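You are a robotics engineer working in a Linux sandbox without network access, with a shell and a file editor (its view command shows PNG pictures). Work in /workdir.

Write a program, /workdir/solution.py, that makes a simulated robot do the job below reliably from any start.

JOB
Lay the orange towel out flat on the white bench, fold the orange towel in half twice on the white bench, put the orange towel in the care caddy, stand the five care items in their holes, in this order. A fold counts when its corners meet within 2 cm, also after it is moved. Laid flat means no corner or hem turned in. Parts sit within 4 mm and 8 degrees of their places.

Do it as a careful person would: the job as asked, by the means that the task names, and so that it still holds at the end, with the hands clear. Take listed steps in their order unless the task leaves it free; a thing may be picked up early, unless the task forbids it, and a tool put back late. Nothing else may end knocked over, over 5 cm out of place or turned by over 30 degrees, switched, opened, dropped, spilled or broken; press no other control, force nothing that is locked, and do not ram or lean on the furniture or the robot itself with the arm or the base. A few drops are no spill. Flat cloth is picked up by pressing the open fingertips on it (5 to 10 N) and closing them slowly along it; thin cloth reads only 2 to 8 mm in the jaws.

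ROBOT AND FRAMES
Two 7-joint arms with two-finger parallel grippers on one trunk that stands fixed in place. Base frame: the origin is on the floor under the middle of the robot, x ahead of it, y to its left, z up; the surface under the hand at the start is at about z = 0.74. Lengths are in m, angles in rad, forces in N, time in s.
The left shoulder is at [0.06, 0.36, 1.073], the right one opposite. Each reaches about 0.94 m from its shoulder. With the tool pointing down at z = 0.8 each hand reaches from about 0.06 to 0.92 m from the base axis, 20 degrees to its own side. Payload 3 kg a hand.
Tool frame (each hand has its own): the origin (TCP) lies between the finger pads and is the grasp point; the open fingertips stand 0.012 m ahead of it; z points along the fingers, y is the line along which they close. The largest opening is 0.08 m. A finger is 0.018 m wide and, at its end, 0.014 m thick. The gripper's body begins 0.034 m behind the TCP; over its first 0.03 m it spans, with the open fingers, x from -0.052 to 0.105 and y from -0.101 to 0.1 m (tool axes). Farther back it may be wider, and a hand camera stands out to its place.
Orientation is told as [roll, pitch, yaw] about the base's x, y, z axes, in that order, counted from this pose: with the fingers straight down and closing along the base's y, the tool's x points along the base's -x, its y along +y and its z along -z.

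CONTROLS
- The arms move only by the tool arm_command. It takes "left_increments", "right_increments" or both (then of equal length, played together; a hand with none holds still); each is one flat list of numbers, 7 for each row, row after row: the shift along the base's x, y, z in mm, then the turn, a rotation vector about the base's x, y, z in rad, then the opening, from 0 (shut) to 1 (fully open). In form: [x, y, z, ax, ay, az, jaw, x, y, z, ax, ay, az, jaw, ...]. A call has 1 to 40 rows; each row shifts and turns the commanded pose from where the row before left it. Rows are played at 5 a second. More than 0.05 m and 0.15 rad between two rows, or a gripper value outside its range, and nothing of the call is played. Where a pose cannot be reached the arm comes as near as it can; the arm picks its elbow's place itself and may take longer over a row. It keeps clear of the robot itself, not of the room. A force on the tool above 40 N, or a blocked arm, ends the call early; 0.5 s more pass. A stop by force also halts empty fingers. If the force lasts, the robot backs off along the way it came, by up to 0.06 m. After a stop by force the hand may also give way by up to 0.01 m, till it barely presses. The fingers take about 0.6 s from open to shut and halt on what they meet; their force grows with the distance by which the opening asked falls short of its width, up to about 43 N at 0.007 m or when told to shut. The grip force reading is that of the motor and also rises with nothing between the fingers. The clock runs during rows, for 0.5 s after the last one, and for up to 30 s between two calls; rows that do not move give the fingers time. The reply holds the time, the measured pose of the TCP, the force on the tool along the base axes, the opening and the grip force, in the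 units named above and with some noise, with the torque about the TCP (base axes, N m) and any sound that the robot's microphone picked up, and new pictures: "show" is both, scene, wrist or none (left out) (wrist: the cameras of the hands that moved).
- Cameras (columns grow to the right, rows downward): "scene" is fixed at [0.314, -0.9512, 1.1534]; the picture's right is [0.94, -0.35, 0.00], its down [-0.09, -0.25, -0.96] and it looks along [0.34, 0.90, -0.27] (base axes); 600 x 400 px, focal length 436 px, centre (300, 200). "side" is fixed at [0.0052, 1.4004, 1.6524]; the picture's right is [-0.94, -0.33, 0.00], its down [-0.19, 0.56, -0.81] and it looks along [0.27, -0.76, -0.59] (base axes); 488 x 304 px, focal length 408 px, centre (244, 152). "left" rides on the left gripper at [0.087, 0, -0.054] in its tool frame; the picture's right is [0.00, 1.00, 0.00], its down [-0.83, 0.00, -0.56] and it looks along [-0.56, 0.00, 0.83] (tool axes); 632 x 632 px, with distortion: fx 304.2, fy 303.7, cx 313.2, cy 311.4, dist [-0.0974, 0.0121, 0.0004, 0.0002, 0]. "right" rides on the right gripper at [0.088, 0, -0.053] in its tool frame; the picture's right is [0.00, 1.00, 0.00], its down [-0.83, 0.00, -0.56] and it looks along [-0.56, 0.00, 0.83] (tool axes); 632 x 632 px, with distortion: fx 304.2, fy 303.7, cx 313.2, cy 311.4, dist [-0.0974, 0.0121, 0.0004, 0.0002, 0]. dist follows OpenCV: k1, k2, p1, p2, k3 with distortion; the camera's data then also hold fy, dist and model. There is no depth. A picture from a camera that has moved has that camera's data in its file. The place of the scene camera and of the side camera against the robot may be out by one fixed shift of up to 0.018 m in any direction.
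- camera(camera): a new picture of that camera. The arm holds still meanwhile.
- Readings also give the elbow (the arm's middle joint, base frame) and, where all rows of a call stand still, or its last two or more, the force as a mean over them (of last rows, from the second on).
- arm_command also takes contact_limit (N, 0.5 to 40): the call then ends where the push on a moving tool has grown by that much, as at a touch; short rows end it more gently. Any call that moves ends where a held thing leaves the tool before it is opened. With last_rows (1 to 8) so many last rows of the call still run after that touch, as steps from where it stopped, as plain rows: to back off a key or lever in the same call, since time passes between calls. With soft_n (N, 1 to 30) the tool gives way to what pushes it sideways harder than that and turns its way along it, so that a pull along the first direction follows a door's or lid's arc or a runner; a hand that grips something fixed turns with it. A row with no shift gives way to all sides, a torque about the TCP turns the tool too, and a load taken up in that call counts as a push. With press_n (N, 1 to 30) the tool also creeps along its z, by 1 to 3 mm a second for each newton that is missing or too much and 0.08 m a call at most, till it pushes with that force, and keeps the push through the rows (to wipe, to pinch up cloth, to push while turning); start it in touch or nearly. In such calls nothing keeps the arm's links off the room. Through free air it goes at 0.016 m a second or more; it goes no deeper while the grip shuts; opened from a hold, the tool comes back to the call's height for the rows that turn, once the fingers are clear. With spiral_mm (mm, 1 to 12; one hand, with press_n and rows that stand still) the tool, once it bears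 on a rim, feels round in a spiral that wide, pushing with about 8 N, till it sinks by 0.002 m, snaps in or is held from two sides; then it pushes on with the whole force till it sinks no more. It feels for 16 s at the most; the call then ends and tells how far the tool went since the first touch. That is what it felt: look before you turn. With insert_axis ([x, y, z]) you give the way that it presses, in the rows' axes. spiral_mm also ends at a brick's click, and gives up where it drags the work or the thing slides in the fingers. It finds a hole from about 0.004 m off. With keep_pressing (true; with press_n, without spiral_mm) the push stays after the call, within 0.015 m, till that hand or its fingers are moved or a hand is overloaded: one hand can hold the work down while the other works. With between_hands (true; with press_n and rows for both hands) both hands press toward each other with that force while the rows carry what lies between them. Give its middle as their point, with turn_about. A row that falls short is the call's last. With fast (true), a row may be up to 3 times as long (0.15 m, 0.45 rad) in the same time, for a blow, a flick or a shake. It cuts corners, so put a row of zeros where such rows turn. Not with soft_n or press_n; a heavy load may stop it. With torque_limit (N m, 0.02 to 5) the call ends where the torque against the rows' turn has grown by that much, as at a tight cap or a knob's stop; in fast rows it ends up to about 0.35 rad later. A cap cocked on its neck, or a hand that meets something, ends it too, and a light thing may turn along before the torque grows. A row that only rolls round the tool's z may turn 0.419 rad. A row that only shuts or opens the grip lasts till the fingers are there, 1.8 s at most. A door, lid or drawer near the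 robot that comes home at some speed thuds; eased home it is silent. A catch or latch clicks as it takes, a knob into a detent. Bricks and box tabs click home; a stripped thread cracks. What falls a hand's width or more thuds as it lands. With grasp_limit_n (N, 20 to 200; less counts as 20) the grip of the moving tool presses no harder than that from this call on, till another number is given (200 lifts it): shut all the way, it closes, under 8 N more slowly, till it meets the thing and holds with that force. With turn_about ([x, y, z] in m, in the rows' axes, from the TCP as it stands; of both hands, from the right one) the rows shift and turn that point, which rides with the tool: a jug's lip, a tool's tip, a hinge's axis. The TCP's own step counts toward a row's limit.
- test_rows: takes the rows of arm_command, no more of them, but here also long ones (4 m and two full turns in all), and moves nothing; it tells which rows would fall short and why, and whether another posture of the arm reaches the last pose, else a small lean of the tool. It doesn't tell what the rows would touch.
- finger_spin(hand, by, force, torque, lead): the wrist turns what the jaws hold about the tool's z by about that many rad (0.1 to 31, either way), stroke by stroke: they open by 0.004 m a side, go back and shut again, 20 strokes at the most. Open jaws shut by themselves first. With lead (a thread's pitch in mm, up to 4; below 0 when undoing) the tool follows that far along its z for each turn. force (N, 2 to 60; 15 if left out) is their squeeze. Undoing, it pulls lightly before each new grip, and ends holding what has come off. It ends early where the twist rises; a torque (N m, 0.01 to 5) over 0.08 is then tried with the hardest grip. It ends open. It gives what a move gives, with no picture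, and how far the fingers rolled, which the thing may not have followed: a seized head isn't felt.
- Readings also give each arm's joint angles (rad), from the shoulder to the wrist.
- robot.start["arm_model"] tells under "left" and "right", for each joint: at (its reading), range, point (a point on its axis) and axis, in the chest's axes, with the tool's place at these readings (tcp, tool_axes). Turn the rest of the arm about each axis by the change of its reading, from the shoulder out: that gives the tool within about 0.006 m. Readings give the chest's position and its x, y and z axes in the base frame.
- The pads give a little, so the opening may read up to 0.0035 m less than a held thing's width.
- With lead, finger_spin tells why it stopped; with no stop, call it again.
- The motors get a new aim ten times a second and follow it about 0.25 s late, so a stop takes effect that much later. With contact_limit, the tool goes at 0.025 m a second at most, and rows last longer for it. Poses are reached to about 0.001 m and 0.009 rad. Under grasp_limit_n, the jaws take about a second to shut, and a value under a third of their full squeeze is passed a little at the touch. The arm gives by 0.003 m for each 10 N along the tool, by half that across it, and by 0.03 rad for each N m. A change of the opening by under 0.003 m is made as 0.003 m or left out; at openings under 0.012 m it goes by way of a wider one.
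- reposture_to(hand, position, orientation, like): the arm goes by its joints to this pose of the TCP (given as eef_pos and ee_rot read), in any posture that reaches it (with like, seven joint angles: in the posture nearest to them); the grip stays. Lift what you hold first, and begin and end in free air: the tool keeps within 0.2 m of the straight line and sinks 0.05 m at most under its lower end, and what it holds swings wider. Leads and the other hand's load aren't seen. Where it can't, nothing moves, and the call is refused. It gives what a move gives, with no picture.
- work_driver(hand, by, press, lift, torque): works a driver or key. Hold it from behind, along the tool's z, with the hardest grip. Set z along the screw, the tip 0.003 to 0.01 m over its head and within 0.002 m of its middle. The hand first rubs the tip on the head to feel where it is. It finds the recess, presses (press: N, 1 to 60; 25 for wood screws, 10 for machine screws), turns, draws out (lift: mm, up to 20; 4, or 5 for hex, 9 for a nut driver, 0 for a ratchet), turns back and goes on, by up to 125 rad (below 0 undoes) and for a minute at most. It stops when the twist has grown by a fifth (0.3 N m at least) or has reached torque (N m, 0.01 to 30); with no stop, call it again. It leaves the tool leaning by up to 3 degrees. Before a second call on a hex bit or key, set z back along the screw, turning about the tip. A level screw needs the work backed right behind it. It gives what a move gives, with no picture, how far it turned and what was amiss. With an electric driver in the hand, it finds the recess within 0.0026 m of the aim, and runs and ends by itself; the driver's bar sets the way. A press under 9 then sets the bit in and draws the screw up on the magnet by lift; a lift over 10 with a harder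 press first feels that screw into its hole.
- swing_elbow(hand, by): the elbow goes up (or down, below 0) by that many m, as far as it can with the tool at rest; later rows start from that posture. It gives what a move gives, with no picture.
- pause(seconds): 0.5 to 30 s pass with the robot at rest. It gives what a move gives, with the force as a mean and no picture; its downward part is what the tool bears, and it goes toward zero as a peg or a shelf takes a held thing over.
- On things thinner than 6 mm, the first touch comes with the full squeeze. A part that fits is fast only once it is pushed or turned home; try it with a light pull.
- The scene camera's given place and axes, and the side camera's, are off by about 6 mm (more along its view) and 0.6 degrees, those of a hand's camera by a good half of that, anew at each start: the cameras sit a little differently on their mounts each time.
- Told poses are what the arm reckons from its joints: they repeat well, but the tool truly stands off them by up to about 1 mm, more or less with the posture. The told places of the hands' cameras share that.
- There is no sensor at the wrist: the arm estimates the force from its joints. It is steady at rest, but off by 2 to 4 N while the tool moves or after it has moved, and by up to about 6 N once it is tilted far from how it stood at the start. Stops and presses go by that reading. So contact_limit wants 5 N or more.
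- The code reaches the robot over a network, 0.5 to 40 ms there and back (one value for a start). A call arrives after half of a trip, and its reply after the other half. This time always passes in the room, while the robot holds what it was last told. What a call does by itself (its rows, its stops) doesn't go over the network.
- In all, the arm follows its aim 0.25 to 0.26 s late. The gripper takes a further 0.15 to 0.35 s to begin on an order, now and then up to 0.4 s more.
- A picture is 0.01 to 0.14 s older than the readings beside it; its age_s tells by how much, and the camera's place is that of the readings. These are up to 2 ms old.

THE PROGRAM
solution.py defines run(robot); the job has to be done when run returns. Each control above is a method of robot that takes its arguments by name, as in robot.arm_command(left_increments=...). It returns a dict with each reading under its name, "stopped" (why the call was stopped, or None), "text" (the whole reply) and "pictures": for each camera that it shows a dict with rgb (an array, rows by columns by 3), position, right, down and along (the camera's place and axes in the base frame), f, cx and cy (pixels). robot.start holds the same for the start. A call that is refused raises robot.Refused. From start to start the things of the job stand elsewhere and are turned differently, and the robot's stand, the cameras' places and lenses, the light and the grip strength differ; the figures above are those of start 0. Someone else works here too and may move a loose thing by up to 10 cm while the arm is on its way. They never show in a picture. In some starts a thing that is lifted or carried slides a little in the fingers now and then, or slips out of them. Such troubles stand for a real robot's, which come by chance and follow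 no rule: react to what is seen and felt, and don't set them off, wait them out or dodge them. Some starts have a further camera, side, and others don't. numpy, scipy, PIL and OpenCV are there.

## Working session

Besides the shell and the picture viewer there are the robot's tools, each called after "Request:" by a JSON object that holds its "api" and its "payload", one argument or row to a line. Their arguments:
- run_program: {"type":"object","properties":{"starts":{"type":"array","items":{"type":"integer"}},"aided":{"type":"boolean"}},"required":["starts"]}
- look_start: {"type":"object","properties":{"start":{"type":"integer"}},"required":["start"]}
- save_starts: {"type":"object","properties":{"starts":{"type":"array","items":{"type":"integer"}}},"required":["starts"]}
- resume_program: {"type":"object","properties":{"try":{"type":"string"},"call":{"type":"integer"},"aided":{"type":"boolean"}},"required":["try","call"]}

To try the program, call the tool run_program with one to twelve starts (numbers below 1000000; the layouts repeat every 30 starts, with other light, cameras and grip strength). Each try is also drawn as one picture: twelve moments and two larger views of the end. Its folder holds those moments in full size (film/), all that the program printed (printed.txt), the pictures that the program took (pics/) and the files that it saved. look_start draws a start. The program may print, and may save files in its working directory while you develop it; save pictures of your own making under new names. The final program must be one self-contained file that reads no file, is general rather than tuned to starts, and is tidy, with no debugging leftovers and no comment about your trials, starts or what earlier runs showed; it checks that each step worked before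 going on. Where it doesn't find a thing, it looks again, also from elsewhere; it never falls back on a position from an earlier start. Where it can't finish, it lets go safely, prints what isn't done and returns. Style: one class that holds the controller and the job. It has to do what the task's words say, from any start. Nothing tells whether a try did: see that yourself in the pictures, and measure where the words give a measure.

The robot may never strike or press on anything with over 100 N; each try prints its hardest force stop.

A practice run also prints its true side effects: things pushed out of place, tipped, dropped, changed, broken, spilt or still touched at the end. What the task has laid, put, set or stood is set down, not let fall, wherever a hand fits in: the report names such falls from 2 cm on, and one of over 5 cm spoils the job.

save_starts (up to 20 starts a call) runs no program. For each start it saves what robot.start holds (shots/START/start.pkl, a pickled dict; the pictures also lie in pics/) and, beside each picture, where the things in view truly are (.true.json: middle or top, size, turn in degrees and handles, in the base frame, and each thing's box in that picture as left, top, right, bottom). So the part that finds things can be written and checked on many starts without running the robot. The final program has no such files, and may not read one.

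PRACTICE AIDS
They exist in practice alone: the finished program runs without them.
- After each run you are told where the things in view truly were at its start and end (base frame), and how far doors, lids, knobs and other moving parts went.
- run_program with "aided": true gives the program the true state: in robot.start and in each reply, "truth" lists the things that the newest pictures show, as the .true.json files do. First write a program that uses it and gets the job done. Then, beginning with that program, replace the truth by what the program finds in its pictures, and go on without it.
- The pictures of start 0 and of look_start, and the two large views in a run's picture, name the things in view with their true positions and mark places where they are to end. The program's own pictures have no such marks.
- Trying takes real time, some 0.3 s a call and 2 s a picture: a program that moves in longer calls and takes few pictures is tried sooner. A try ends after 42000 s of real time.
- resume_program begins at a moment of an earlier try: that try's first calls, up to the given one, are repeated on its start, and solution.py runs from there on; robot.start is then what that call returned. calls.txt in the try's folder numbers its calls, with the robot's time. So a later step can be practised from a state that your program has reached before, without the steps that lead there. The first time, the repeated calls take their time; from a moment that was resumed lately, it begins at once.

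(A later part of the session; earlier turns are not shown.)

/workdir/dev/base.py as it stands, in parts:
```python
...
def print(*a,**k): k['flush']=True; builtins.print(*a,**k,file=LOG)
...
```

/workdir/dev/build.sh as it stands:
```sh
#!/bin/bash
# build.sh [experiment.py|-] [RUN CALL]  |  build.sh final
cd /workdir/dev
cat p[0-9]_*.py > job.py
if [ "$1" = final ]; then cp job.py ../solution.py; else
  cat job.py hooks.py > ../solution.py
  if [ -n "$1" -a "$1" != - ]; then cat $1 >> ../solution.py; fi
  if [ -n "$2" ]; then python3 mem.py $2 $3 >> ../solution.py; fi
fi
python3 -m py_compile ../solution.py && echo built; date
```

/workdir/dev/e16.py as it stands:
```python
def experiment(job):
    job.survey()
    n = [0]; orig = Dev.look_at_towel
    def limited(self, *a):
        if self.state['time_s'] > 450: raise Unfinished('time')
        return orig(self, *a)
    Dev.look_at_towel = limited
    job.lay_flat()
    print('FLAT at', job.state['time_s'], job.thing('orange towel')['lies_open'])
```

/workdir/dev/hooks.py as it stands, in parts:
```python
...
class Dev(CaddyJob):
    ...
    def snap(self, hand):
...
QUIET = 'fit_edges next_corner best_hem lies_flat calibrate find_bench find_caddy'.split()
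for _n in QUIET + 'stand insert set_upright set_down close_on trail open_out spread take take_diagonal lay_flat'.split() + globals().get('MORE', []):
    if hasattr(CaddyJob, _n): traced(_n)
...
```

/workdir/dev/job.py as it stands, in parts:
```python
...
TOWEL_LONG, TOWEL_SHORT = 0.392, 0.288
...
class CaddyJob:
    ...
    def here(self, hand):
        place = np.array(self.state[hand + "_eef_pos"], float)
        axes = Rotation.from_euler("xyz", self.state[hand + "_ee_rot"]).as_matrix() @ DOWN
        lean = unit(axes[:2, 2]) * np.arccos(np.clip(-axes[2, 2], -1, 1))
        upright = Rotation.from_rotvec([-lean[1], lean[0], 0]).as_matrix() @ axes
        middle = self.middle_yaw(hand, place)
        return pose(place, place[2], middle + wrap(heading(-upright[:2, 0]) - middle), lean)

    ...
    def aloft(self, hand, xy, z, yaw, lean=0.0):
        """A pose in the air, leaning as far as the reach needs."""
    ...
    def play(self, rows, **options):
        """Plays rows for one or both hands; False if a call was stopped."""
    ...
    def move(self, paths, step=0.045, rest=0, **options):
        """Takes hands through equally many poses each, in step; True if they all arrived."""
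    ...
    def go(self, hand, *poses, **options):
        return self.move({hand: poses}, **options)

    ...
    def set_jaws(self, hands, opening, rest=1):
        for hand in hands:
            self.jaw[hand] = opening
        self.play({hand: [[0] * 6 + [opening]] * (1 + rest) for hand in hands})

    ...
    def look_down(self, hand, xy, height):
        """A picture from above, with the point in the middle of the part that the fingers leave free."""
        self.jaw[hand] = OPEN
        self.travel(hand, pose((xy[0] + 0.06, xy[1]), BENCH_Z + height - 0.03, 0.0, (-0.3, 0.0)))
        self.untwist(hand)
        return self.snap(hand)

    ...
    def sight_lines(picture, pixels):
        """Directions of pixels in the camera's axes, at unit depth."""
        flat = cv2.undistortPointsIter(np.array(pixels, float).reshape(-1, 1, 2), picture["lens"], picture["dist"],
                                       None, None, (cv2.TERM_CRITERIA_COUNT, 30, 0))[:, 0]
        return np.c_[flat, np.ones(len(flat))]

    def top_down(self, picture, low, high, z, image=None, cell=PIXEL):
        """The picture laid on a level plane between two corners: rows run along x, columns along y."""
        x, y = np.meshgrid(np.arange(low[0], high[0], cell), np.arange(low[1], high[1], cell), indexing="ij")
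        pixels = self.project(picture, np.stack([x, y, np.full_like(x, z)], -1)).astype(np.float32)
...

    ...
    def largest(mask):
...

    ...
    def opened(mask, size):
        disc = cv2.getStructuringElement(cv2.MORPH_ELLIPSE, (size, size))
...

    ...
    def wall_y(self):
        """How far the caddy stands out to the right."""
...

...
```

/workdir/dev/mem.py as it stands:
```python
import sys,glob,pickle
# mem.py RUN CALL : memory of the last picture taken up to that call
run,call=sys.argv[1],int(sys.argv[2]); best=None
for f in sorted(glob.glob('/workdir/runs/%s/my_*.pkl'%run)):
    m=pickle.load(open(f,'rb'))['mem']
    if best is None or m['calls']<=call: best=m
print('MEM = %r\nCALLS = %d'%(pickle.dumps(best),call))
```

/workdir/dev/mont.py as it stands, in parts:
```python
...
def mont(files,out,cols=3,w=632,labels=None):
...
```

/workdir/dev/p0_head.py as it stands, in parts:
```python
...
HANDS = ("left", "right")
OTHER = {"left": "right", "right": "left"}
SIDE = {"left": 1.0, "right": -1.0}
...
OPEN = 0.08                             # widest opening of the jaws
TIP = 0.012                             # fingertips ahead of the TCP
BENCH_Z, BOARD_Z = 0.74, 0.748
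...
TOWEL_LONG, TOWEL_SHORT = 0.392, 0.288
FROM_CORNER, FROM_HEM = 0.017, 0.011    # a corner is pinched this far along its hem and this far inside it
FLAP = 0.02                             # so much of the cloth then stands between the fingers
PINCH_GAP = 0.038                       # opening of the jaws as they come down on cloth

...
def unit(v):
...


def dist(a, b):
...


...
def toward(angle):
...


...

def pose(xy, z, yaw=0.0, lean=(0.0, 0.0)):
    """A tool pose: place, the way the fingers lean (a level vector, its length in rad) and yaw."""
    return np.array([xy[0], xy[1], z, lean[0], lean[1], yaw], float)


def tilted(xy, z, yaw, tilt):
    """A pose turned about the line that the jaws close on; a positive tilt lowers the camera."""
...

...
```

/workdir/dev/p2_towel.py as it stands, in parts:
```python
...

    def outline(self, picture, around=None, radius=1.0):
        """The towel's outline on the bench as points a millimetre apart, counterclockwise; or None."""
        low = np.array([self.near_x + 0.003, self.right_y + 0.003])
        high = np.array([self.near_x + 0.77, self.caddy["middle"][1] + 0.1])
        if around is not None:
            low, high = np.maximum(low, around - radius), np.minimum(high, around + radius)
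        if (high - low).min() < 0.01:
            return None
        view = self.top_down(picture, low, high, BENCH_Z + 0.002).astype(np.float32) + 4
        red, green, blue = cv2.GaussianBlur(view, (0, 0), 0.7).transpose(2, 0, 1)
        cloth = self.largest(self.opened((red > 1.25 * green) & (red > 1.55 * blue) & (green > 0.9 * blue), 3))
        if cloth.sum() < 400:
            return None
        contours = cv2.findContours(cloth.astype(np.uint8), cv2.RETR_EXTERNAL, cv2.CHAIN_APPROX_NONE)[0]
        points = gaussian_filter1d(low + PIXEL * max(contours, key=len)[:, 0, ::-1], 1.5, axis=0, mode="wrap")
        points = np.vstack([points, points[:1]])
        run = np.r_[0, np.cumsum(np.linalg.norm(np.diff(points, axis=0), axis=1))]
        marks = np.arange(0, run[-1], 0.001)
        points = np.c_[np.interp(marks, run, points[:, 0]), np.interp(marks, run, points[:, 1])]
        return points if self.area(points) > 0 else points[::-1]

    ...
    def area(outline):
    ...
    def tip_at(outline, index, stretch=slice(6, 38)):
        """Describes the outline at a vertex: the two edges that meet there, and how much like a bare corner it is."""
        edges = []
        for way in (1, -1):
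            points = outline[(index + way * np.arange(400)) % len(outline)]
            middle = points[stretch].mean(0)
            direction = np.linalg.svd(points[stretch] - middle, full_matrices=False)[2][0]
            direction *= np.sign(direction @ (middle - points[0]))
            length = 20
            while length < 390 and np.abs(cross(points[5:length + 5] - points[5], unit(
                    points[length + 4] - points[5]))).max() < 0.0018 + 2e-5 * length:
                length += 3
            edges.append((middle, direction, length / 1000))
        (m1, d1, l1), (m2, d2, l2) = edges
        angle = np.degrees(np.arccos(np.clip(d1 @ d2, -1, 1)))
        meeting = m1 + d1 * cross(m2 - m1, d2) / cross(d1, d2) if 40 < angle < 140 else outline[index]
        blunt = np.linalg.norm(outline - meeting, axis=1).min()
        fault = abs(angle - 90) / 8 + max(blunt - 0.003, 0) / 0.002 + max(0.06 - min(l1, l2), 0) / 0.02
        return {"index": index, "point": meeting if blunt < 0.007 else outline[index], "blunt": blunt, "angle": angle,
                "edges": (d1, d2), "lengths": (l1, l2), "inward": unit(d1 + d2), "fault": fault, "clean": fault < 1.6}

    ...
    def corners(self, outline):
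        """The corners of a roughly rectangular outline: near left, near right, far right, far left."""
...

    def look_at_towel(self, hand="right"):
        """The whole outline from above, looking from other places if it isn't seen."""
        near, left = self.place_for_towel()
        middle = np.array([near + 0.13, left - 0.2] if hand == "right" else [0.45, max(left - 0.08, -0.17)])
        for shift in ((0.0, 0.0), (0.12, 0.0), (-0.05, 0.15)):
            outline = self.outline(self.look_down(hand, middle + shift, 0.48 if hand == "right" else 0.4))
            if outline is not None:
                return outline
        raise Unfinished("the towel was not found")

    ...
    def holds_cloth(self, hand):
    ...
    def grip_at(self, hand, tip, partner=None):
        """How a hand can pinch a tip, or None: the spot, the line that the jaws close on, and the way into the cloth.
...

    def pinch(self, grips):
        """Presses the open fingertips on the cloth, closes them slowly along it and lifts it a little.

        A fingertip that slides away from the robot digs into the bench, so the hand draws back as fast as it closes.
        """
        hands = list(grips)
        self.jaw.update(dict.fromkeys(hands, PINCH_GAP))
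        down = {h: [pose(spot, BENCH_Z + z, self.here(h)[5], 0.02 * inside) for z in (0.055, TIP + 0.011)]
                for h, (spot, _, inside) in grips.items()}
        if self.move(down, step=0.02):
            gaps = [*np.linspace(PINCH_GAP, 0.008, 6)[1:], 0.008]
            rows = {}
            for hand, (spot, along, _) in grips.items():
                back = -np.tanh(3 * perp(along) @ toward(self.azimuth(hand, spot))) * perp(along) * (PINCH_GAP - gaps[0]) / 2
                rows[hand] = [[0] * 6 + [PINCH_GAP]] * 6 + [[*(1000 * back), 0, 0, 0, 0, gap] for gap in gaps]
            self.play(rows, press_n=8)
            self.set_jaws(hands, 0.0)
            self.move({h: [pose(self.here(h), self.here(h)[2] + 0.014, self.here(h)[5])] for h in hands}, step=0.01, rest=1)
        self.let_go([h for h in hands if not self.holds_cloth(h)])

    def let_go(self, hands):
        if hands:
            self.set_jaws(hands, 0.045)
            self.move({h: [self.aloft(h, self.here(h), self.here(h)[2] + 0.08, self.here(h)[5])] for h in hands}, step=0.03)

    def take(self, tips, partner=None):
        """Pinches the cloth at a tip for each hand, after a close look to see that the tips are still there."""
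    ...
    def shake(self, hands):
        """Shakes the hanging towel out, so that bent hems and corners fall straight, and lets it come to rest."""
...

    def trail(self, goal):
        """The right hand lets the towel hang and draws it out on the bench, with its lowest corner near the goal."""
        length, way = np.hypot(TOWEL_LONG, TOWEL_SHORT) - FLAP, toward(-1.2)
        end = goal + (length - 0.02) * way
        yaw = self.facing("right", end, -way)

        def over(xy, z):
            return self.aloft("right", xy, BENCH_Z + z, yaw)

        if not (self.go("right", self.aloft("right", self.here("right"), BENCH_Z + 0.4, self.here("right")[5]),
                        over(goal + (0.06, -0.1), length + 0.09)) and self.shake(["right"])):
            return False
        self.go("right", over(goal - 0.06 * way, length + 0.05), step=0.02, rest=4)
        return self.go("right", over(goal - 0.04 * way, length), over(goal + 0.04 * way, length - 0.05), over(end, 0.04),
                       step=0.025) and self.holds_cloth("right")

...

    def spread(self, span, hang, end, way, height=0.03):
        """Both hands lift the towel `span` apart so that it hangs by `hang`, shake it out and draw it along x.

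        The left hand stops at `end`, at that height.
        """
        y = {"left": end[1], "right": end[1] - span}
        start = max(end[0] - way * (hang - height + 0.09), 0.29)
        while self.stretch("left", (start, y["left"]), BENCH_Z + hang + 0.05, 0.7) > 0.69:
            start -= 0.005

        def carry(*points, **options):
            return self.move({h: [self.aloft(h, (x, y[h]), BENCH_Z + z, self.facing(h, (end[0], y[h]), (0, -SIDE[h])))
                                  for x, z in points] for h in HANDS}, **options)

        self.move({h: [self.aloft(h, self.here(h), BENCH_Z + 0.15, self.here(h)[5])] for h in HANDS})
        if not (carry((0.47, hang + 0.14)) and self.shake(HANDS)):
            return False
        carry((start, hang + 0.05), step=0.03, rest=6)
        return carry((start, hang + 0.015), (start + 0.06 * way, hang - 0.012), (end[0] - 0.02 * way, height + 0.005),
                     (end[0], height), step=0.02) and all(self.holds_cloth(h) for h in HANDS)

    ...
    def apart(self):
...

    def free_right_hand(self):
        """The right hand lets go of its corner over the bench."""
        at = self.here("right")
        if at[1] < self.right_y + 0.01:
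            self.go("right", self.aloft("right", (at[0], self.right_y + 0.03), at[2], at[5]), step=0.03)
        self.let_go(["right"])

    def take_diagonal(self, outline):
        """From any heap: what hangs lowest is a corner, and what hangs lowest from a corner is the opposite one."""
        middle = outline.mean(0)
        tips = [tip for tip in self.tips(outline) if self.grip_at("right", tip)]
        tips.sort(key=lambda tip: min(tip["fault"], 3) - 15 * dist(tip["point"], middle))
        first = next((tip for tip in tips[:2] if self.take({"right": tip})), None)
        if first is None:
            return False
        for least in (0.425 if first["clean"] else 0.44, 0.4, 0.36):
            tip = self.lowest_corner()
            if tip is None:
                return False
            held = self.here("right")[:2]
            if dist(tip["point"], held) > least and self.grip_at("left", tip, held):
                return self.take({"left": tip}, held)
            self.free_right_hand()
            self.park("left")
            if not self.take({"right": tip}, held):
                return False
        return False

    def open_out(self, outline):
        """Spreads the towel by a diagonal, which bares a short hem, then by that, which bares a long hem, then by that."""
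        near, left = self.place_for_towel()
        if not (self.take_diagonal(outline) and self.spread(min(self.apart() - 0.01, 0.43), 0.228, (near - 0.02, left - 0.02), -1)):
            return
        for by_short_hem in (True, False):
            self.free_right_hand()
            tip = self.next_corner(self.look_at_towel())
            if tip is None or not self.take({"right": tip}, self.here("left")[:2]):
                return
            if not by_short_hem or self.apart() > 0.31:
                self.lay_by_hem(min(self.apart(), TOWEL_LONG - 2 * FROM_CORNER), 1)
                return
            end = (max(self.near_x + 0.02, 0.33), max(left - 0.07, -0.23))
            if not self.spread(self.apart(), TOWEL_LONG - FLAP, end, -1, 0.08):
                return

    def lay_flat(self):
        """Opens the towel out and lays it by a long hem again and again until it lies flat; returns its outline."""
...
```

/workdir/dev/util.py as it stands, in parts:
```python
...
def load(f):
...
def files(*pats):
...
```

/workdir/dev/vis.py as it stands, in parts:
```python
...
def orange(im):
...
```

View /workdir/v/a.png

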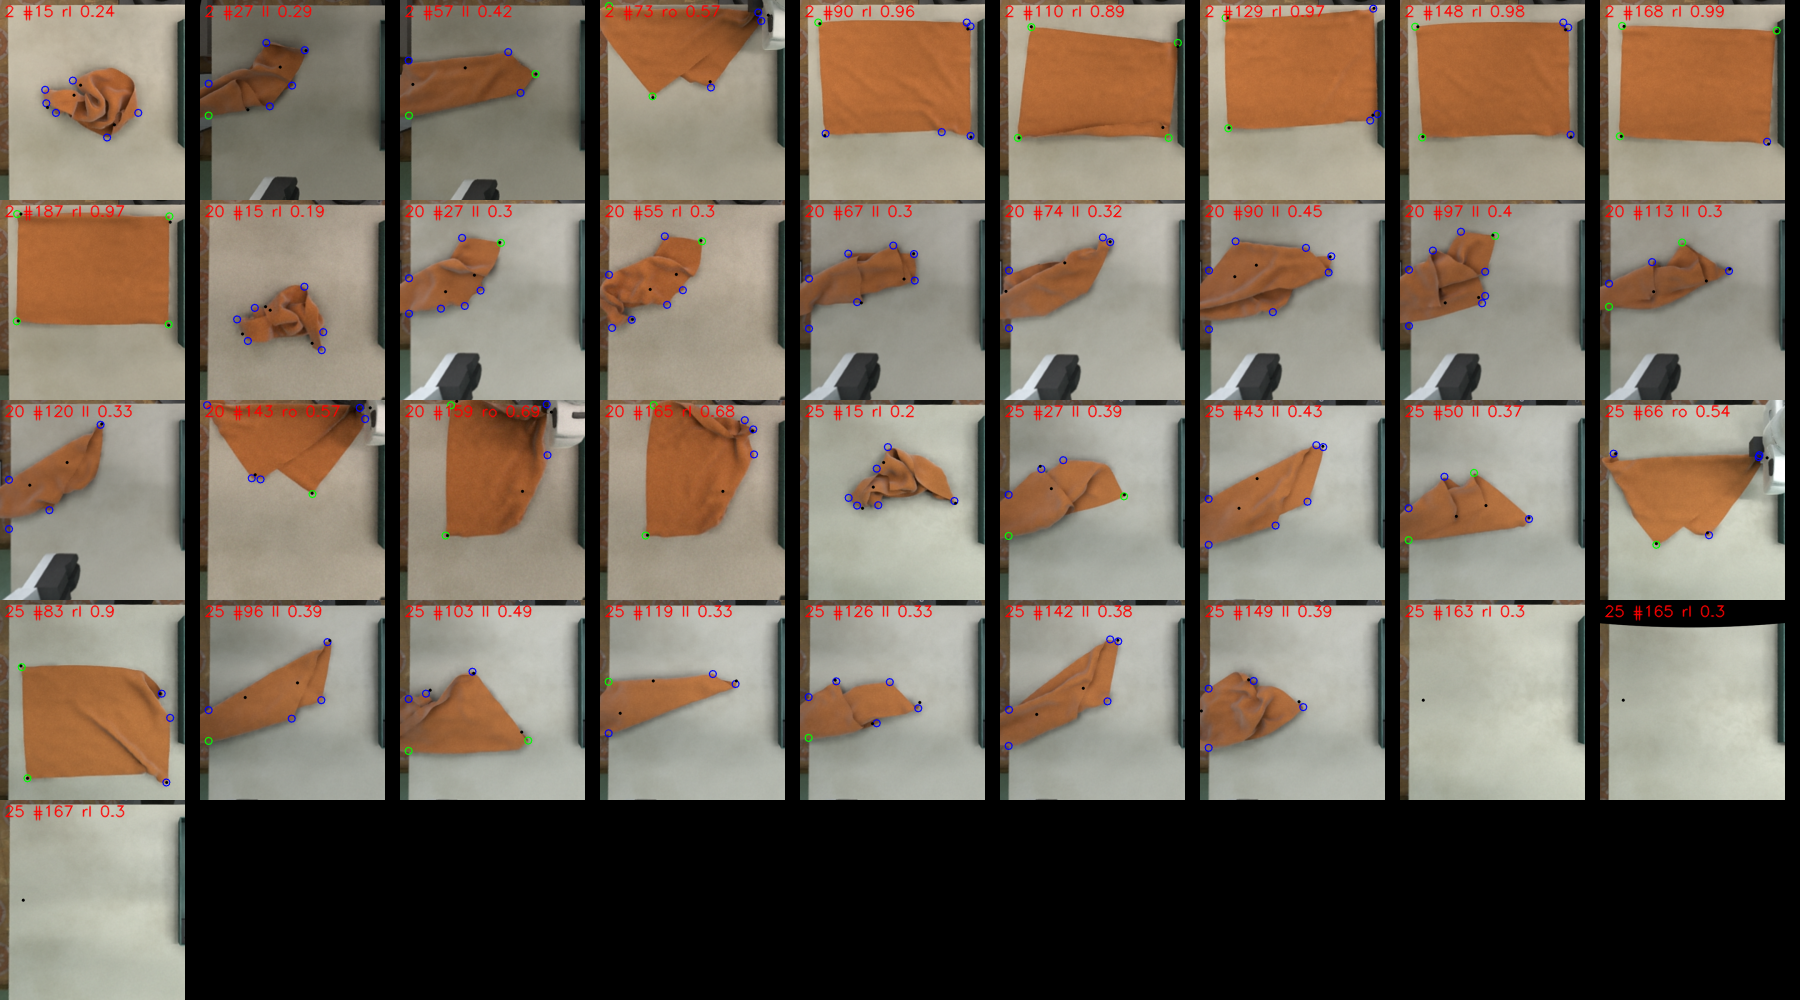

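```bash
cd /workdir/dev; cat t10.py; grep -E "PIC.*(lay_flat)" ../runs/038_start2/log.txt; python3 - <<'EOF'
from util import *
ims=[];lab=[]
for f in files('038_start2/my_*lay_flat.pkl')[1:]:
    d=load(f); j=d['job']; ol=j.outline(d['pic']); cs=j.corners(ol); P=np.array([c['point'] for c in cs])
    print(j.calls, 'area %.3f'%(j.area(ol)/TOWEL_LONG/TOWEL_SHORT), np.linalg.norm(np.roll(P,-1,0)-P,axis=1), [(round(c['blunt'],4),round(c['angle'])) for c in cs], j.near_x)
    for c in cs:
        low=c['point']-0.05; im=j.top_down(d['pic'],low,low+0.1,.742,cell=0.0005).copy()
        for t in d['T']['orange towel']['own_corners']: cv2.circle(im,tuple(int(v) for v in ((np.array(t[:2])-low)*2000)[::-1]),2,(0,0,0),-1)
        ims.append(im[:,:,::-1].copy()); lab.append('#%d'%j.calls)
mont(ims,'/workdir/v/a.png',8,200,lab)
EOF
```

```text
from util import *
ims=[]
for f in files(*sys.argv[1:]):
    d=load(f); j=d['job']; p=d['pic']
    tone = np.log(j.balanced(p)); colours = np.dstack([tone[..., 0] - tone[..., 1], tone[..., 2] - tone[..., 1], tone.max(2)])
    o=(p['rgb']*0.25).astype(np.uint8)
    for it,c in zip(ITEMS,((0,255,0),(0,100,255),(255,0,0),(255,255,0),(255,0,255))):
        o[((colours > it.low) & (colours < it.high)).all(2)]=c
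    ims.append(np.vstack([p['rgb'][40:390,130:480],o[40:390,130:480]])[:,:,::-1])
cv2.imwrite('/workdir/v/a.png',np.hstack(ims))
   PIC 6 #15 right lay_flat ([[0.556, -0.505, 0.747], [0.524, -0.436, 0.741], [0.602, -0.331, 0.771], [0.499, -0.419, 0.741]], 0.24)
   PIC 16 #90 right lay_flat ([[0.633, -0.184, 0.742], [0.353, -0.192, 0.752], [0.338, -0.577, 0.743], [0.629, -0.564, 0.745]], 0.96)
   PIC 19 #110 right lay_flat ([[0.398, -0.165, 0.754], [0.609, -0.205, 0.758], [0.635, -0.579, 0.75], [0.347, -0.546, 0.741]], 0.89)
   PIC 22 #129 right lay_flat ([[0.299, -0.176, 0.749], [0.577, -0.179, 0.741], [0.61, -0.552, 0.751], [0.324, -0.556, 0.741]], 0.97)
   PIC 25 #148 right lay_flat ([[0.633, -0.184, 0.75], [0.355, -0.198, 0.752], [0.347, -0.582, 0.741], [0.632, -0.569, 0.754]], 0.98)
   PIC 28 #168 right lay_flat ([[0.359, -0.168, 0.744], [0.651, -0.19, 0.741], [0.631, -0.573, 0.752], [0.346, -0.566, 0.741]], 0.99)
   PIC 31 #187 right lay_flat ([[0.335, -0.186, 0.741], [0.603, -0.19, 0.741], [0.592, -0.581, 0.751], [0.314, -0.574, 0.741]], 0.97)
90 area 0.998 [0.3846 0.2939 0.3771 0.2874] [(np.float64(0.0109), 91), (np.float64(0.0032), 91), (np.float64(0.0032), 92), (np.float64(0.0081), 74)] 0.28700000000000003
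110 area 0.917 [0.388  0.2898 0.395  0.2478] [(np.float64(0.0032), 89), (np.float64(0.0027), 92), (np.float64(0.0035), 81), (np.float64(0.0017), 92)] 0.28700000000000003
129 area 0.995 [0.3838 0.2839 0.3906 0.2732] [(np.float64(0.0004), 90), (np.float64(0.0019), 94), (np.float64(0.0023), 95), (np.float64(0.0123), 93)] 0.28700000000000003
148 area 1.013 [0.3955 0.2892 0.3827 0.2723] [(np.float64(0.0121), 92), (np.float64(0.0042), 91), (np.float64(0.0006), 94), (np.float64(0.0018), 98)] 0.28700000000000003
168 area 1.021 [0.3974 0.2858 0.387  0.287 ] [(np.float64(0.0011), 91), (np.float64(0.0023), 93), (np.float64(0.0029), 93), (np.float64(0.0074), 87)] 0.28700000000000003
187 area 0.993 [0.3918 0.2741 0.3964 0.2809] [(np.float64(0.0008), 90), (np.float64(0.0023), 91), (np.float64(0.0025), 94), (np.float64(0.0032), 89)] 0.28700000000000003
```

View /workdir/v/a.png

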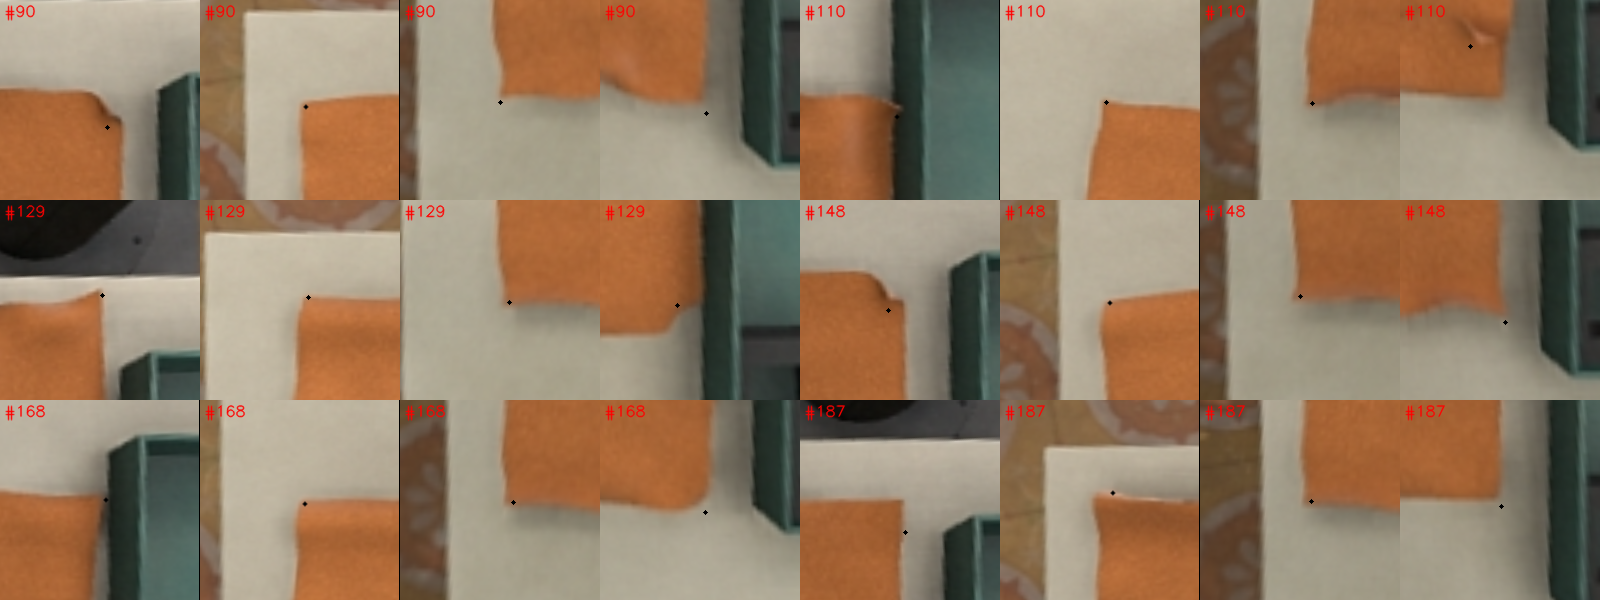

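```bash
cd /workdir/dev; grep -B3 -A1 -E "TEXT.*force" ../runs/038_start2/log.txt ../runs/038_start20/log.txt | cut -c1-330 | sed 's/Q \[.*//; s/..\/runs\/038_//' | grep -v PIC; echo; for s in 2 3 7 13 18 20 22 25; do echo -n "s$s: "; grep -A2 "press_n" ../runs/038_start$s/log.txt | grep -v TEXT | awk '/press_n/{p=1; match($0,/F\[[^]]*\]/); f=substr($0,RSTART,RLENGTH); next} p==1{p=0; n=split($0,a," "); for(i=1;i<=n;i++) if(a[i]~/^w0/) printf "%s ",substr(a[i],5); printf "| "}'; echo; done; cat kin.py | head -50
```

```text
start2/log.txt-      #34 t=64.5 r[ 0.415 -0.373  0.763  0.022  0.001  1.381] F[0.6, 0.1, 0.5] w0.0376 g0  
start2/log.txt-      #35 t=66.3 r[ 0.415 -0.374  0.755  0.013  0.003  1.38 ] F[1.9, -1.8, 2.8] w0.0279 g0 {'press_n': 8} 
start2/log.txt:      TEXT ['stopped in row 7 (right hand): the force on the tool passed its limit at 71 N (the readings are from after the stop); the commanded pose is now the measured one']
start2/log.txt-      #36 t=67.4 r[ 0.415 -0.374  0.754  0.017  0.002  1.381] F[0.6, -1.6, 3.0] w0.0000 g34  
--
start2/log.txt-      #41 t=72.7 r[ 0.418 -0.378  0.763  0.021 -0.002  1.381] F[0.2, -1.8, -0.1] w0.0381 g0  
start2/log.txt-      #42 t=74.5 r[ 0.418 -0.378  0.754  0.008 -0.001  1.38 ] F[1.3, -3.0, 0.8] w0.0343 g0 {'press_n': 8} 
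start2/log.txt:      TEXT ['stopped in row 7 (right hand): the force on the tool passed its limit at 54 N (the readings are from after the stop); the commanded pose is now the measured one']
start2/log.txt-      #43 t=76.0 r[ 0.418 -0.379  0.754  0.017  0.001  1.381] F[-0.1, -3.4, 3.3] w0.0000 g32  
--
start2/log.txt-      #115 t=258.9 l[ 0.403 -0.202  0.763  0.019  0.001 -1.635] F[-0.2, 1.0, 0.9] w0.0381 g0 r[ 0.361 -0.531  0.762  0.016 -0.003  1.503] F[-0.4, 0.8, -0.2] w0.0382 g0  
start2/log.txt-      #116 t=261.8 l[ 0.387 -0.201  0.754  0.027 -0.005 -1.633] F[3.0, -0.2, 7.8] w0.0100 g13 r[ 0.345 -0.529  0.753  0.022 -0.008  1.505] F[0.6, -2.1, 9.3] w0.0068 g1 {'press_n': 8} 
start2/log.txt-      #117 t=263.9 l[ 0.386 -0.202  0.754  0.025 -0.007 -1.635] F[0.2, 0.3, 1.3] w0.0029 g13 r[ 0.344 -0.529  0.753  0.025 -0.002  1.505] F[-2.5, 4.0, 21.8] w0.0026 g39  
start2/log.txt:      TEXT ['stopped in row 1 (right hand): the force on the tool passed its limit at 52 N (the readings are from after the stop); the commanded pose is now the measured one']
start2/log.txt-      #118 t=265.0 l[ 0.386 -0.202  0.767  0.     0.002 -1.633] F[0.1, -0.4, -0.1] w0.0029 g13 r[ 0.345 -0.53   0.767  0.002 -0.003  1.505] F[1.2, 1.0, -0.3] w0.0026 g40  
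--
start20/log.txt-      #41 t=76.0 r[ 0.454 -0.338  0.762  0.021 -0.004  1.395] F[1.0, 0.6, 0.3] w0.0380 g0  
start20/log.txt-      #42 t=77.7 r[ 0.455 -0.338  0.756  0.016 -0.003  1.395] F[1.3, 0.8, 0.0] w0.0380 g0 {'press_n': 8} 
start20/log.txt:      TEXT ['stopped in row 7 (right hand): the force on the tool passed its limit at 54 N (the readings are from after the stop); the commanded pose is now the measured one']
start20/log.txt-      #43 t=79.7 r[ 0.456 -0.339  0.755  0.012 -0.002  1.394] F[0.0, 1.8, 1.1] w0.0000 g24  

s2: 037 | 000 | 000 | 015 | 026 | 019 | 020 024 | 029 026 | 026 024 | 020 024 | 024 026 | 022 | 
s3: 036 | 
s7: 088 | 063 | 080 | 000 | 000 | 085 | 
s13: 021 | 024 | 036 | 
s18: 034 | 026 | 034 | 029 | 086 | 
s20: 053 | 000 | 000 | 000 | 075 | 027 | 025 | 000 | 020 | 020 | 025 | 
s22: 044 | 085 | 119 | 034 | 
s25: 025 | 027 | 030 | 021 | 019 | 027 | 032 | 017 | 
import pickle,numpy as np
from scipy.spatial.transform import Rotation as R
np.set_printoptions(precision=3,suppress=True,linewidth=200)
S=pickle.load(open('/workdir/shots/0/start.pkl','rb'))
def fk(h,q):
    m=S['arm_model'][h]; P=np.array(m['point'],float); A=np.array(m['axis'],float); t=np.array(m['tcp']); T=np.array(m['tool_axes'],float)
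    for i in range(7):
        r=R.from_rotvec(A[i]/np.linalg.norm(A[i])*(q[i]-m['at'][i])); o=P[i].copy()
        P[i+1:]=r.apply(P[i+1:]-o)+o if i<6 else P[i+1:]
        if i<6: A[i+1:]=r.apply(A[i+1:])
        t=r.apply(t-o)+o; T=r.apply(T)
    J=np.vstack([np.cross(A,t-P).T,A.T])
    return P+[0,0,1.073],t+[0,0,1.073],T,J
if __name__=='__main__':
    for q in ([-1.69,-0.67,2.15,2.81,1.7,0.56,-2.38],S['arm_model']['right']['at'],[0,.35,0,2.8,0,0,0],[0,.45,0,2.5,0,.19,0],[0,.7,0,1.8,0,.64,0]):
        P,t,T,J=fk('right',q); print(t,'elbow',P[3],'sv',np.linalg.svd(J)[1],'gain',np.abs(np.linalg.pinv(J.T)[:3]).max(1), 'lever z',J[2])
```

```bash
cd /workdir/dev; cp p2_towel.py old_p2_v3.txt; python3 - <<'EOF'
s=open('p2_towel.py').read()
# colour test shared by the outline and the hanging tip
s=s.replace('''        view = self.top_down(picture, low, high, BENCH_Z + 0.002).astype(np.float32) + 4
        red, green, blue = cv2.GaussianBlur(view, (0, 0), 0.7).transpose(2, 0, 1)
        cloth = self.largest(self.opened((red > 1.25 * green) & (red > 1.55 * blue) & (green > 0.9 * blue), 3))
''','''        cloth = self.orange(self.top_down(picture, low, high, BENCH_Z + 0.002))
''')
s=s.replace('''    def outline(self, picture, around=None''','''    def orange(self, image):
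        """The largest patch that has the towel's colour."""
        red, green, blue = cv2.GaussianBlur(image.astype(np.float32) + 4, (0, 0), 0.7).transpose(2, 0, 1)
        return self.largest(self.opened((red > 1.25 * green) & (red > 1.55 * blue) & (green > 0.9 * blue), 3))

    def outline(self, picture, around=None''')
a=s.index('    def pinch(self, grips):'); b=s.index('    def let_go(self, hands):')
s=s[:a]+'''    def pinch(self, grips):
        """Presses the open fingertips on the cloth, closes them slowly along it and lifts it a little."""
        hands = list(grips)
        self.jaw.update(dict.fromkeys(hands, PINCH_GAP))
        down = {h: [pose(grip[0], BENCH_Z + z, self.here(h)[5]) for z in (0.055, TIP + 0.011)] for h, grip in grips.items()}
        if self.move(down, step=0.02):
            gaps = [PINCH_GAP] * 6 + list(np.linspace(PINCH_GAP, 0.008, 4))
            self.play({h: [[0] * 6 + [gap] for gap in gaps] for h in hands}, press_n=8)
            self.set_jaws(hands, 0.0)
            self.move({h: [pose(self.here(h), self.here(h)[2] + 0.014, self.here(h)[5])] for h in hands}, step=0.01, rest=1)
        self.let_go([h for h in hands if not self.holds_cloth(h)])

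'''+s[b:]
a=s.index('    def trail(self, goal):'); b=s.index('    def spread(self')
s=s[:a]+'''    def hanging_spot(self):
        return np.array([0.52, min(self.wall_y() - 0.1, -0.12), 1.47])

    @staticmethod
    def level(hand, point, back=0.0):
        """A pose with the fingers nearly level and pointing across the bench, so far short of a point."""
        yaw = -SIDE[hand] * 1.3
        return tilted(point[:2] - back * toward(yaw), point[2], yaw, 1.3)

    def lowest_line(self, picture, spot):
        """The sight line to the lowest point of the towel that hangs under a spot, and that point's height; or None."""
        cloth = self.orange(picture["rgb"][:345])
        if cloth.sum() < 150:
            return None
        lines = self.sight_lines(picture, np.argwhere(cloth)[:, ::-1]) @ picture["axes"]
        offset = spot[:2] - picture["position"][:2]
        lines *= (offset @ offset / np.maximum(lines[:, :2] @ offset, 1e-6))[:, None]
        bottom = lines[np.argmin(lines[:, 2])]
        near = lines[(np.linalg.norm(lines - bottom, axis=1) < 0.03) & (lines[:, 2] < bottom[2] + 0.015)]
        return unit([*near[:, :2].mean(0), bottom[2]]), picture["position"][2] + bottom[2]

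    def lowest_point(self, hand):
        """Where the towel in the other hand ends, from two pictures side by side; or None."""
        spot, sights = self.hanging_spot(), []
        height = spot[2] - 0.38
        for side in (-1, 1, -1, 1):
            self.go(hand, self.level(hand, np.array([spot[0] + 0.06 * side, spot[1], height + 0.03]), 0.17), rest=2)
            picture = self.snap(hand)
            sight = self.lowest_line(picture, spot)
            if sight is None:
                height, sights = min(height + 0.1, spot[2] - 0.22), []
                continue
            sights.append((picture["position"], sight[0]))
            height = np.clip(sight[1], spot[2] - 0.48, spot[2] - 0.22)
            if len(sights) > 1:
                point, miss = meeting(*sights[-2:])
                if miss < 0.012 and dist(point[:2], spot[:2]) < 0.15 and abs(point[2] - height) < 0.06:
                    return point
        return None

    def take_lowest(self, hand):
        """The other hand lets the towel hang and this one takes its lowest corner; how long it hung, or None."""
        holder, spot = OTHER[hand], self.hanging_spot()
        self.jaw[hand] = OPEN
        self.move({holder: [self.level(holder, spot)], hand: [self.level(hand, spot - [0, 0, 0.33], 0.22)]})
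        for _ in range(3):
            if not self.shake([holder]):
                break
            tip = self.lowest_point(hand)
            if tip is not None:
                grip = tip + [0, 0, 0.018]
                self.go(hand, self.level(hand, grip, 0.08), self.level(hand, grip, -0.003), step=0.025)
                self.set_jaws([hand], 0.0)
                if self.holds_cloth(hand):
                    return dist(spot, grip)
                self.set_jaws([hand], OPEN)
                self.go(hand, self.level(hand, grip, 0.22))
        return None

    def hand_over(self, hand):
        """Of two hands that hold the towel one above the other, the lower goes up and the upper lets go."""
        spot, other = self.hanging_spot(), OTHER[hand]
        self.move({hand: [self.level(hand, spot - [0, 0, z], back) for z, back in ((0.2, 0.04), (0.05, 0.0))],
                   other: [self.level(other, spot - [0, 0, z], 0.14) for z in (0.05, 0.18)]})
        self.set_jaws([other], OPEN)

'''+s[b:]
a=s.index('    def free_right_hand(self):'); b=s.index('    def open_out(self, outline):')
s=s[:a]+'''    def take_diagonal(self, outline):
        """From any heap: what hangs lowest is a corner, and what hangs lowest from a corner is the opposite one."""
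        middle = outline.mean(0)
        tips = [tip for tip in self.tips(outline) if self.grip_at("right", tip)]
        tips.sort(key=lambda tip: min(tip["fault"], 3) - 15 * dist(tip["point"], middle))
        if not any(self.take({"right": tip}) for tip in tips[:2]):
            return None
        self.go("right", self.aloft("right", self.here("right"), BENCH_Z + 0.35, self.here("right")[5]))
        for turn, least in enumerate((0.445, 0.435, 0.425, 0.41, 0.39)):
            hand = HANDS[turn % 2]
            length = self.take_lowest(hand)
            if length is None or length > least:
                return length
            self.hand_over(hand)
        return None

'''+s[b:]
s=s.replace('''        if not (self.take_diagonal(outline) and self.spread(min(self.apart() - 0.01, 0.43), 0.228, (near - 0.02, left - 0.02), -1)):
            return
''','''        length = self.take_diagonal(outline)
        if not (length and self.spread(min(length - 0.012, 0.43), 0.235, (near - 0.02, left - 0.01), -1)):
            return
''').replace("            self.free_right_hand()\n","            self.let_go([\"right\"])\n")
s=s.replace('''        self.move({h: [self.aloft(h, self.here(h), BENCH_Z + 0.15, self.here(h)[5])] for h in HANDS})
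        if not (carry''','''        if self.here("left")[2] < BENCH_Z + 0.15:
            self.move({h: [self.aloft(h, self.here(h), BENCH_Z + 0.15, self.here(h)[5])] for h in HANDS})
        if not (carry''')
s=s.replace('''    def look_at_towel(self, hand="right"):''','''    def look_at_towel(self):''').replace('''np.array([near + 0.13, left - 0.2] if hand == "right" else [0.45, max(left - 0.08, -0.17)])''','np.array([near + 0.13, left - 0.2])').replace('''self.look_down(hand, middle + shift, 0.48 if hand == "right" else 0.4)''','self.look_down("right", middle + shift, 0.48)')
open('p2_towel.py','w').write(s)
h=open('p0_head.py').read()
h=h.replace('''def pose(xy, z''','''def meeting(first, second):
    """Where two lines, each a point and a direction, come nearest, and how far they miss each other there."""
    s, t = np.linalg.lstsq(np.c_[first[1], -second[1]], second[0] - first[0], rcond=None)[0]
    ends = first[0] + s * first[1], second[0] + t * second[1]
    return np.mean(ends, axis=0), dist(*ends)


def pose(xy, z''').replace('0.017, 0.011','0.017, 0.012').replace('PINCH_GAP = 0.038 ','PINCH_GAP = 0.04  ')
open('p0_head.py','w').write(h)
k=open('hooks.py').read()
k=k.replace("close_on trail open_out","close_on take_lowest lowest_point open_out")
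open('hooks.py','w').write(k)
EOF
sed -i 's/meeting = m1/apex = m1/; s/outline - meeting/outline - apex/; s/"point": meeting if/"point": apex if/' p2_towel.py; grep -n "meeting\|apex" p2_towel.py
sed -i 's/> 450/> 130/' e16.py; ./build.sh e16.py
```

```text
47:        apex = m1 + d1 * cross(m2 - m1, d2) / cross(d1, d2) if 40 < angle < 140 else outline[index]
48:        blunt = np.linalg.norm(outline - apex, axis=1).min()
50:        return {"index": index, "point": apex if blunt < 0.007 else outline[index], "blunt": blunt, "angle": angle,
261:                point, miss = meeting(*sights[-2:])
built
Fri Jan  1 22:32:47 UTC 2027
```

Request:
{"api": "run_program", "payload": {
  "starts": [13,18,22],
  "aided": true
}}

```text
start 13: the program ran to its end; ended at 142 s after 69 calls; force stops 0; side effects: none; picture: runs/039_start13/film.png
truly, at the start (base frame, m): orange towel middle [0.525, -0.383, 0.76], its own corners [[0.595, -0.49, 0.743], [0.531, -0.451, 0.741], [0.456, -0.201, 0.741], [0.512, -0.395, 0.741]], 28% lying open; white bench top [0.64, -0.021, 0.74], turned 90.0 degrees; care caddy top [0.415, -0.046, 0.744], turned 90.0 degrees; green solution bottle middle [0.492, 0.149, 0.794], turned -90.0 degrees; mini whitener bottle middle [0.285, 0.151, 0.788], turned 26.0 degrees; round dauber brush middle [0.552, 0.149, 0.79], turned -90.0 degrees; suede eraser middle [0.428, 0.149, 0.779], turned -90.0 degrees; cedar block middle [0.366, 0.149, 0.775], turned -90.0 degrees; stock board middle [0.43, 0.149, 0.744], turned -90.0 degrees; care caddy middle [0.445, -0.046, 0.758], turned -90.0 degrees; folded grey shorts middle [0.436, 0.379, 0.764], turned -89.0 degrees; blue work shorts middle [0.862, 0.333, 0.768], its own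 corners (two of the hem, then the upper outer ends) [[0.907, 0.286, 0.741], [0.894, 0.394, 0.741], [0.912, 0.384, 0.764], [0.95, 0.332, 0.743]], the middle of its top edge [0.869, 0.423, 0.776], 24% lying open; folded black shorts middle [0.428, 0.376, 0.748], turned -91.0 degrees
truly, at the end (base frame, m): orange towel middle [0.472, -0.303, 0.748], its own corners [[0.429, -0.201, 0.742], [0.374, -0.351, 0.742], [0.666, -0.38, 0.744], [0.608, -0.326, 0.748]], 42% lying open; white bench top [0.64, -0.021, 0.74], turned 90.0 degrees; care caddy top [0.415, -0.046, 0.744], turned 90.0 degrees; green solution bottle middle [0.492, 0.149, 0.794], turned -90.0 degrees; mini whitener bottle middle [0.285, 0.151, 0.788], turned 26.0 degrees; round dauber brush middle [0.552, 0.149, 0.79], turned -90.0 degrees; suede eraser middle [0.428, 0.149, 0.779], turned -90.0 degrees; cedar block middle [0.366, 0.149, 0.775], turned -90.0 degrees; care caddy middle [0.445, -0.046, 0.758], turned -90.0 degrees; stock board middle [0.43, 0.149, 0.744], turned -90.0 degrees
<run_path>.Unfinished: time

start 18: the program ran to its end; ended at 196 s after 117 calls; force stops 0; side effects: none; picture: runs/039_start18/film.png
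truly, at the start (base frame, m): orange towel middle [0.589, -0.186, 0.759], its own corners [[0.625, -0.29, 0.741], [0.578, -0.236, 0.741], [0.672, -0.149, 0.755], [0.528, -0.164, 0.741]], 23% lying open; white bench top [0.69, 0.179, 0.74], turned 90.0 degrees; care caddy top [0.465, 0.154, 0.744], turned 90.0 degrees; green solution bottle middle [0.542, 0.349, 0.794], turned -90.0 degrees; mini whitener bottle middle [0.356, 0.349, 0.788], turned -90.0 degrees; round dauber brush middle [0.602, 0.349, 0.79], turned -90.0 degrees; suede eraser middle [0.478, 0.349, 0.779], turned -90.0 degrees; cedar block middle [0.416, 0.349, 0.775], turned -90.0 degrees; stock board middle [0.48, 0.349, 0.744], turned -90.0 degrees; care caddy middle [0.495, 0.154, 0.758], turned -90.0 degrees; folded grey shorts middle [0.486, 0.579, 0.764], turned -89.0 degrees; folded black shorts middle [0.478, 0.576, 0.748], turned -91.0 degrees
truly, at the end (base frame, m): orange towel middle [0.476, -0.11, 0.761], its own corners [[0.499, -0.094, 0.741], [0.435, -0.09, 0.741], [0.456, -0.014, 0.741], [0.462, -0.108, 0.749]], 20% lying open; white bench top [0.69, 0.179, 0.74], turned 90.0 degrees; care caddy top [0.465, 0.154, 0.744], turned 90.0 degrees; green solution bottle middle [0.542, 0.349, 0.794], turned -90.0 degrees; mini whitener bottle middle [0.356, 0.349, 0.788], turned -90.0 degrees; round dauber brush middle [0.602, 0.349, 0.79], turned -90.0 degrees; suede eraser middle [0.478, 0.349, 0.779], turned -90.0 degrees; cedar block middle [0.416, 0.349, 0.775], turned -90.0 degrees; stock board middle [0.48, 0.349, 0.744], turned -90.0 degrees; care caddy middle [0.495, 0.154, 0.758], turned -90.0 degrees; folded grey shorts middle [0.486, 0.579, 0.764], turned -89.0 degrees
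<run_path>.Unfinished: time

start 22: the program ran to its end; ended at 154 s after 77 calls; force stops 0; side effects: orange towel is still touched; picture: runs/039_start22/film.png
truly, at the start (base frame, m): orange towel middle [0.566, -0.249, 0.761], its own corners [[0.637, -0.334, 0.748], [0.563, -0.308, 0.741], [0.583, -0.108, 0.741], [0.554, -0.282, 0.741]], 19% lying open; white bench top [0.69, 0.129, 0.74], turned 90.0 degrees; care caddy top [0.465, 0.104, 0.744], turned 90.0 degrees; green solution bottle middle [0.542, 0.299, 0.794], turned -90.0 degrees; mini whitener bottle middle [0.356, 0.299, 0.788], turned -90.0 degrees; round dauber brush middle [0.602, 0.299, 0.79], turned -90.0 degrees; suede eraser middle [0.478, 0.299, 0.779], turned -90.0 degrees; cedar block middle [0.416, 0.299, 0.775], turned -90.0 degrees; stock board middle [0.48, 0.299, 0.744], turned -90.0 degrees; care caddy middle [0.495, 0.104, 0.758], turned -90.0 degrees; folded grey shorts middle [0.486, 0.529, 0.764], turned -89.0 degrees; folded black shorts middle [0.478, 0.526, 0.748], turned -91.0 degrees
truly, at the end (base frame, m): orange towel middle [0.459, -0.23, 0.749], its own corners [[0.661, -0.357, 0.741], [0.624, -0.067, 0.741], [0.33, -0.093, 0.8], [0.326, -0.374, 0.755]], 82% lying open; white bench top [0.69, 0.129, 0.74], turned 90.0 degrees; care caddy top [0.465, 0.104, 0.744], turned 90.0 degrees; green solution bottle middle [0.542, 0.299, 0.794], turned -90.0 degrees; mini whitener bottle middle [0.356, 0.299, 0.788], turned -90.0 degrees; round dauber brush middle [0.602, 0.299, 0.79], turned -90.0 degrees; suede eraser middle [0.478, 0.299, 0.779], turned -90.0 degrees; cedar block middle [0.416, 0.299, 0.775], turned -90.0 degrees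; care caddy middle [0.495, 0.104, 0.758], turned -90.0 degrees; stock board middle [0.48, 0.299, 0.744], turned -90.0 degrees
<run_path>.Unfinished: time
```

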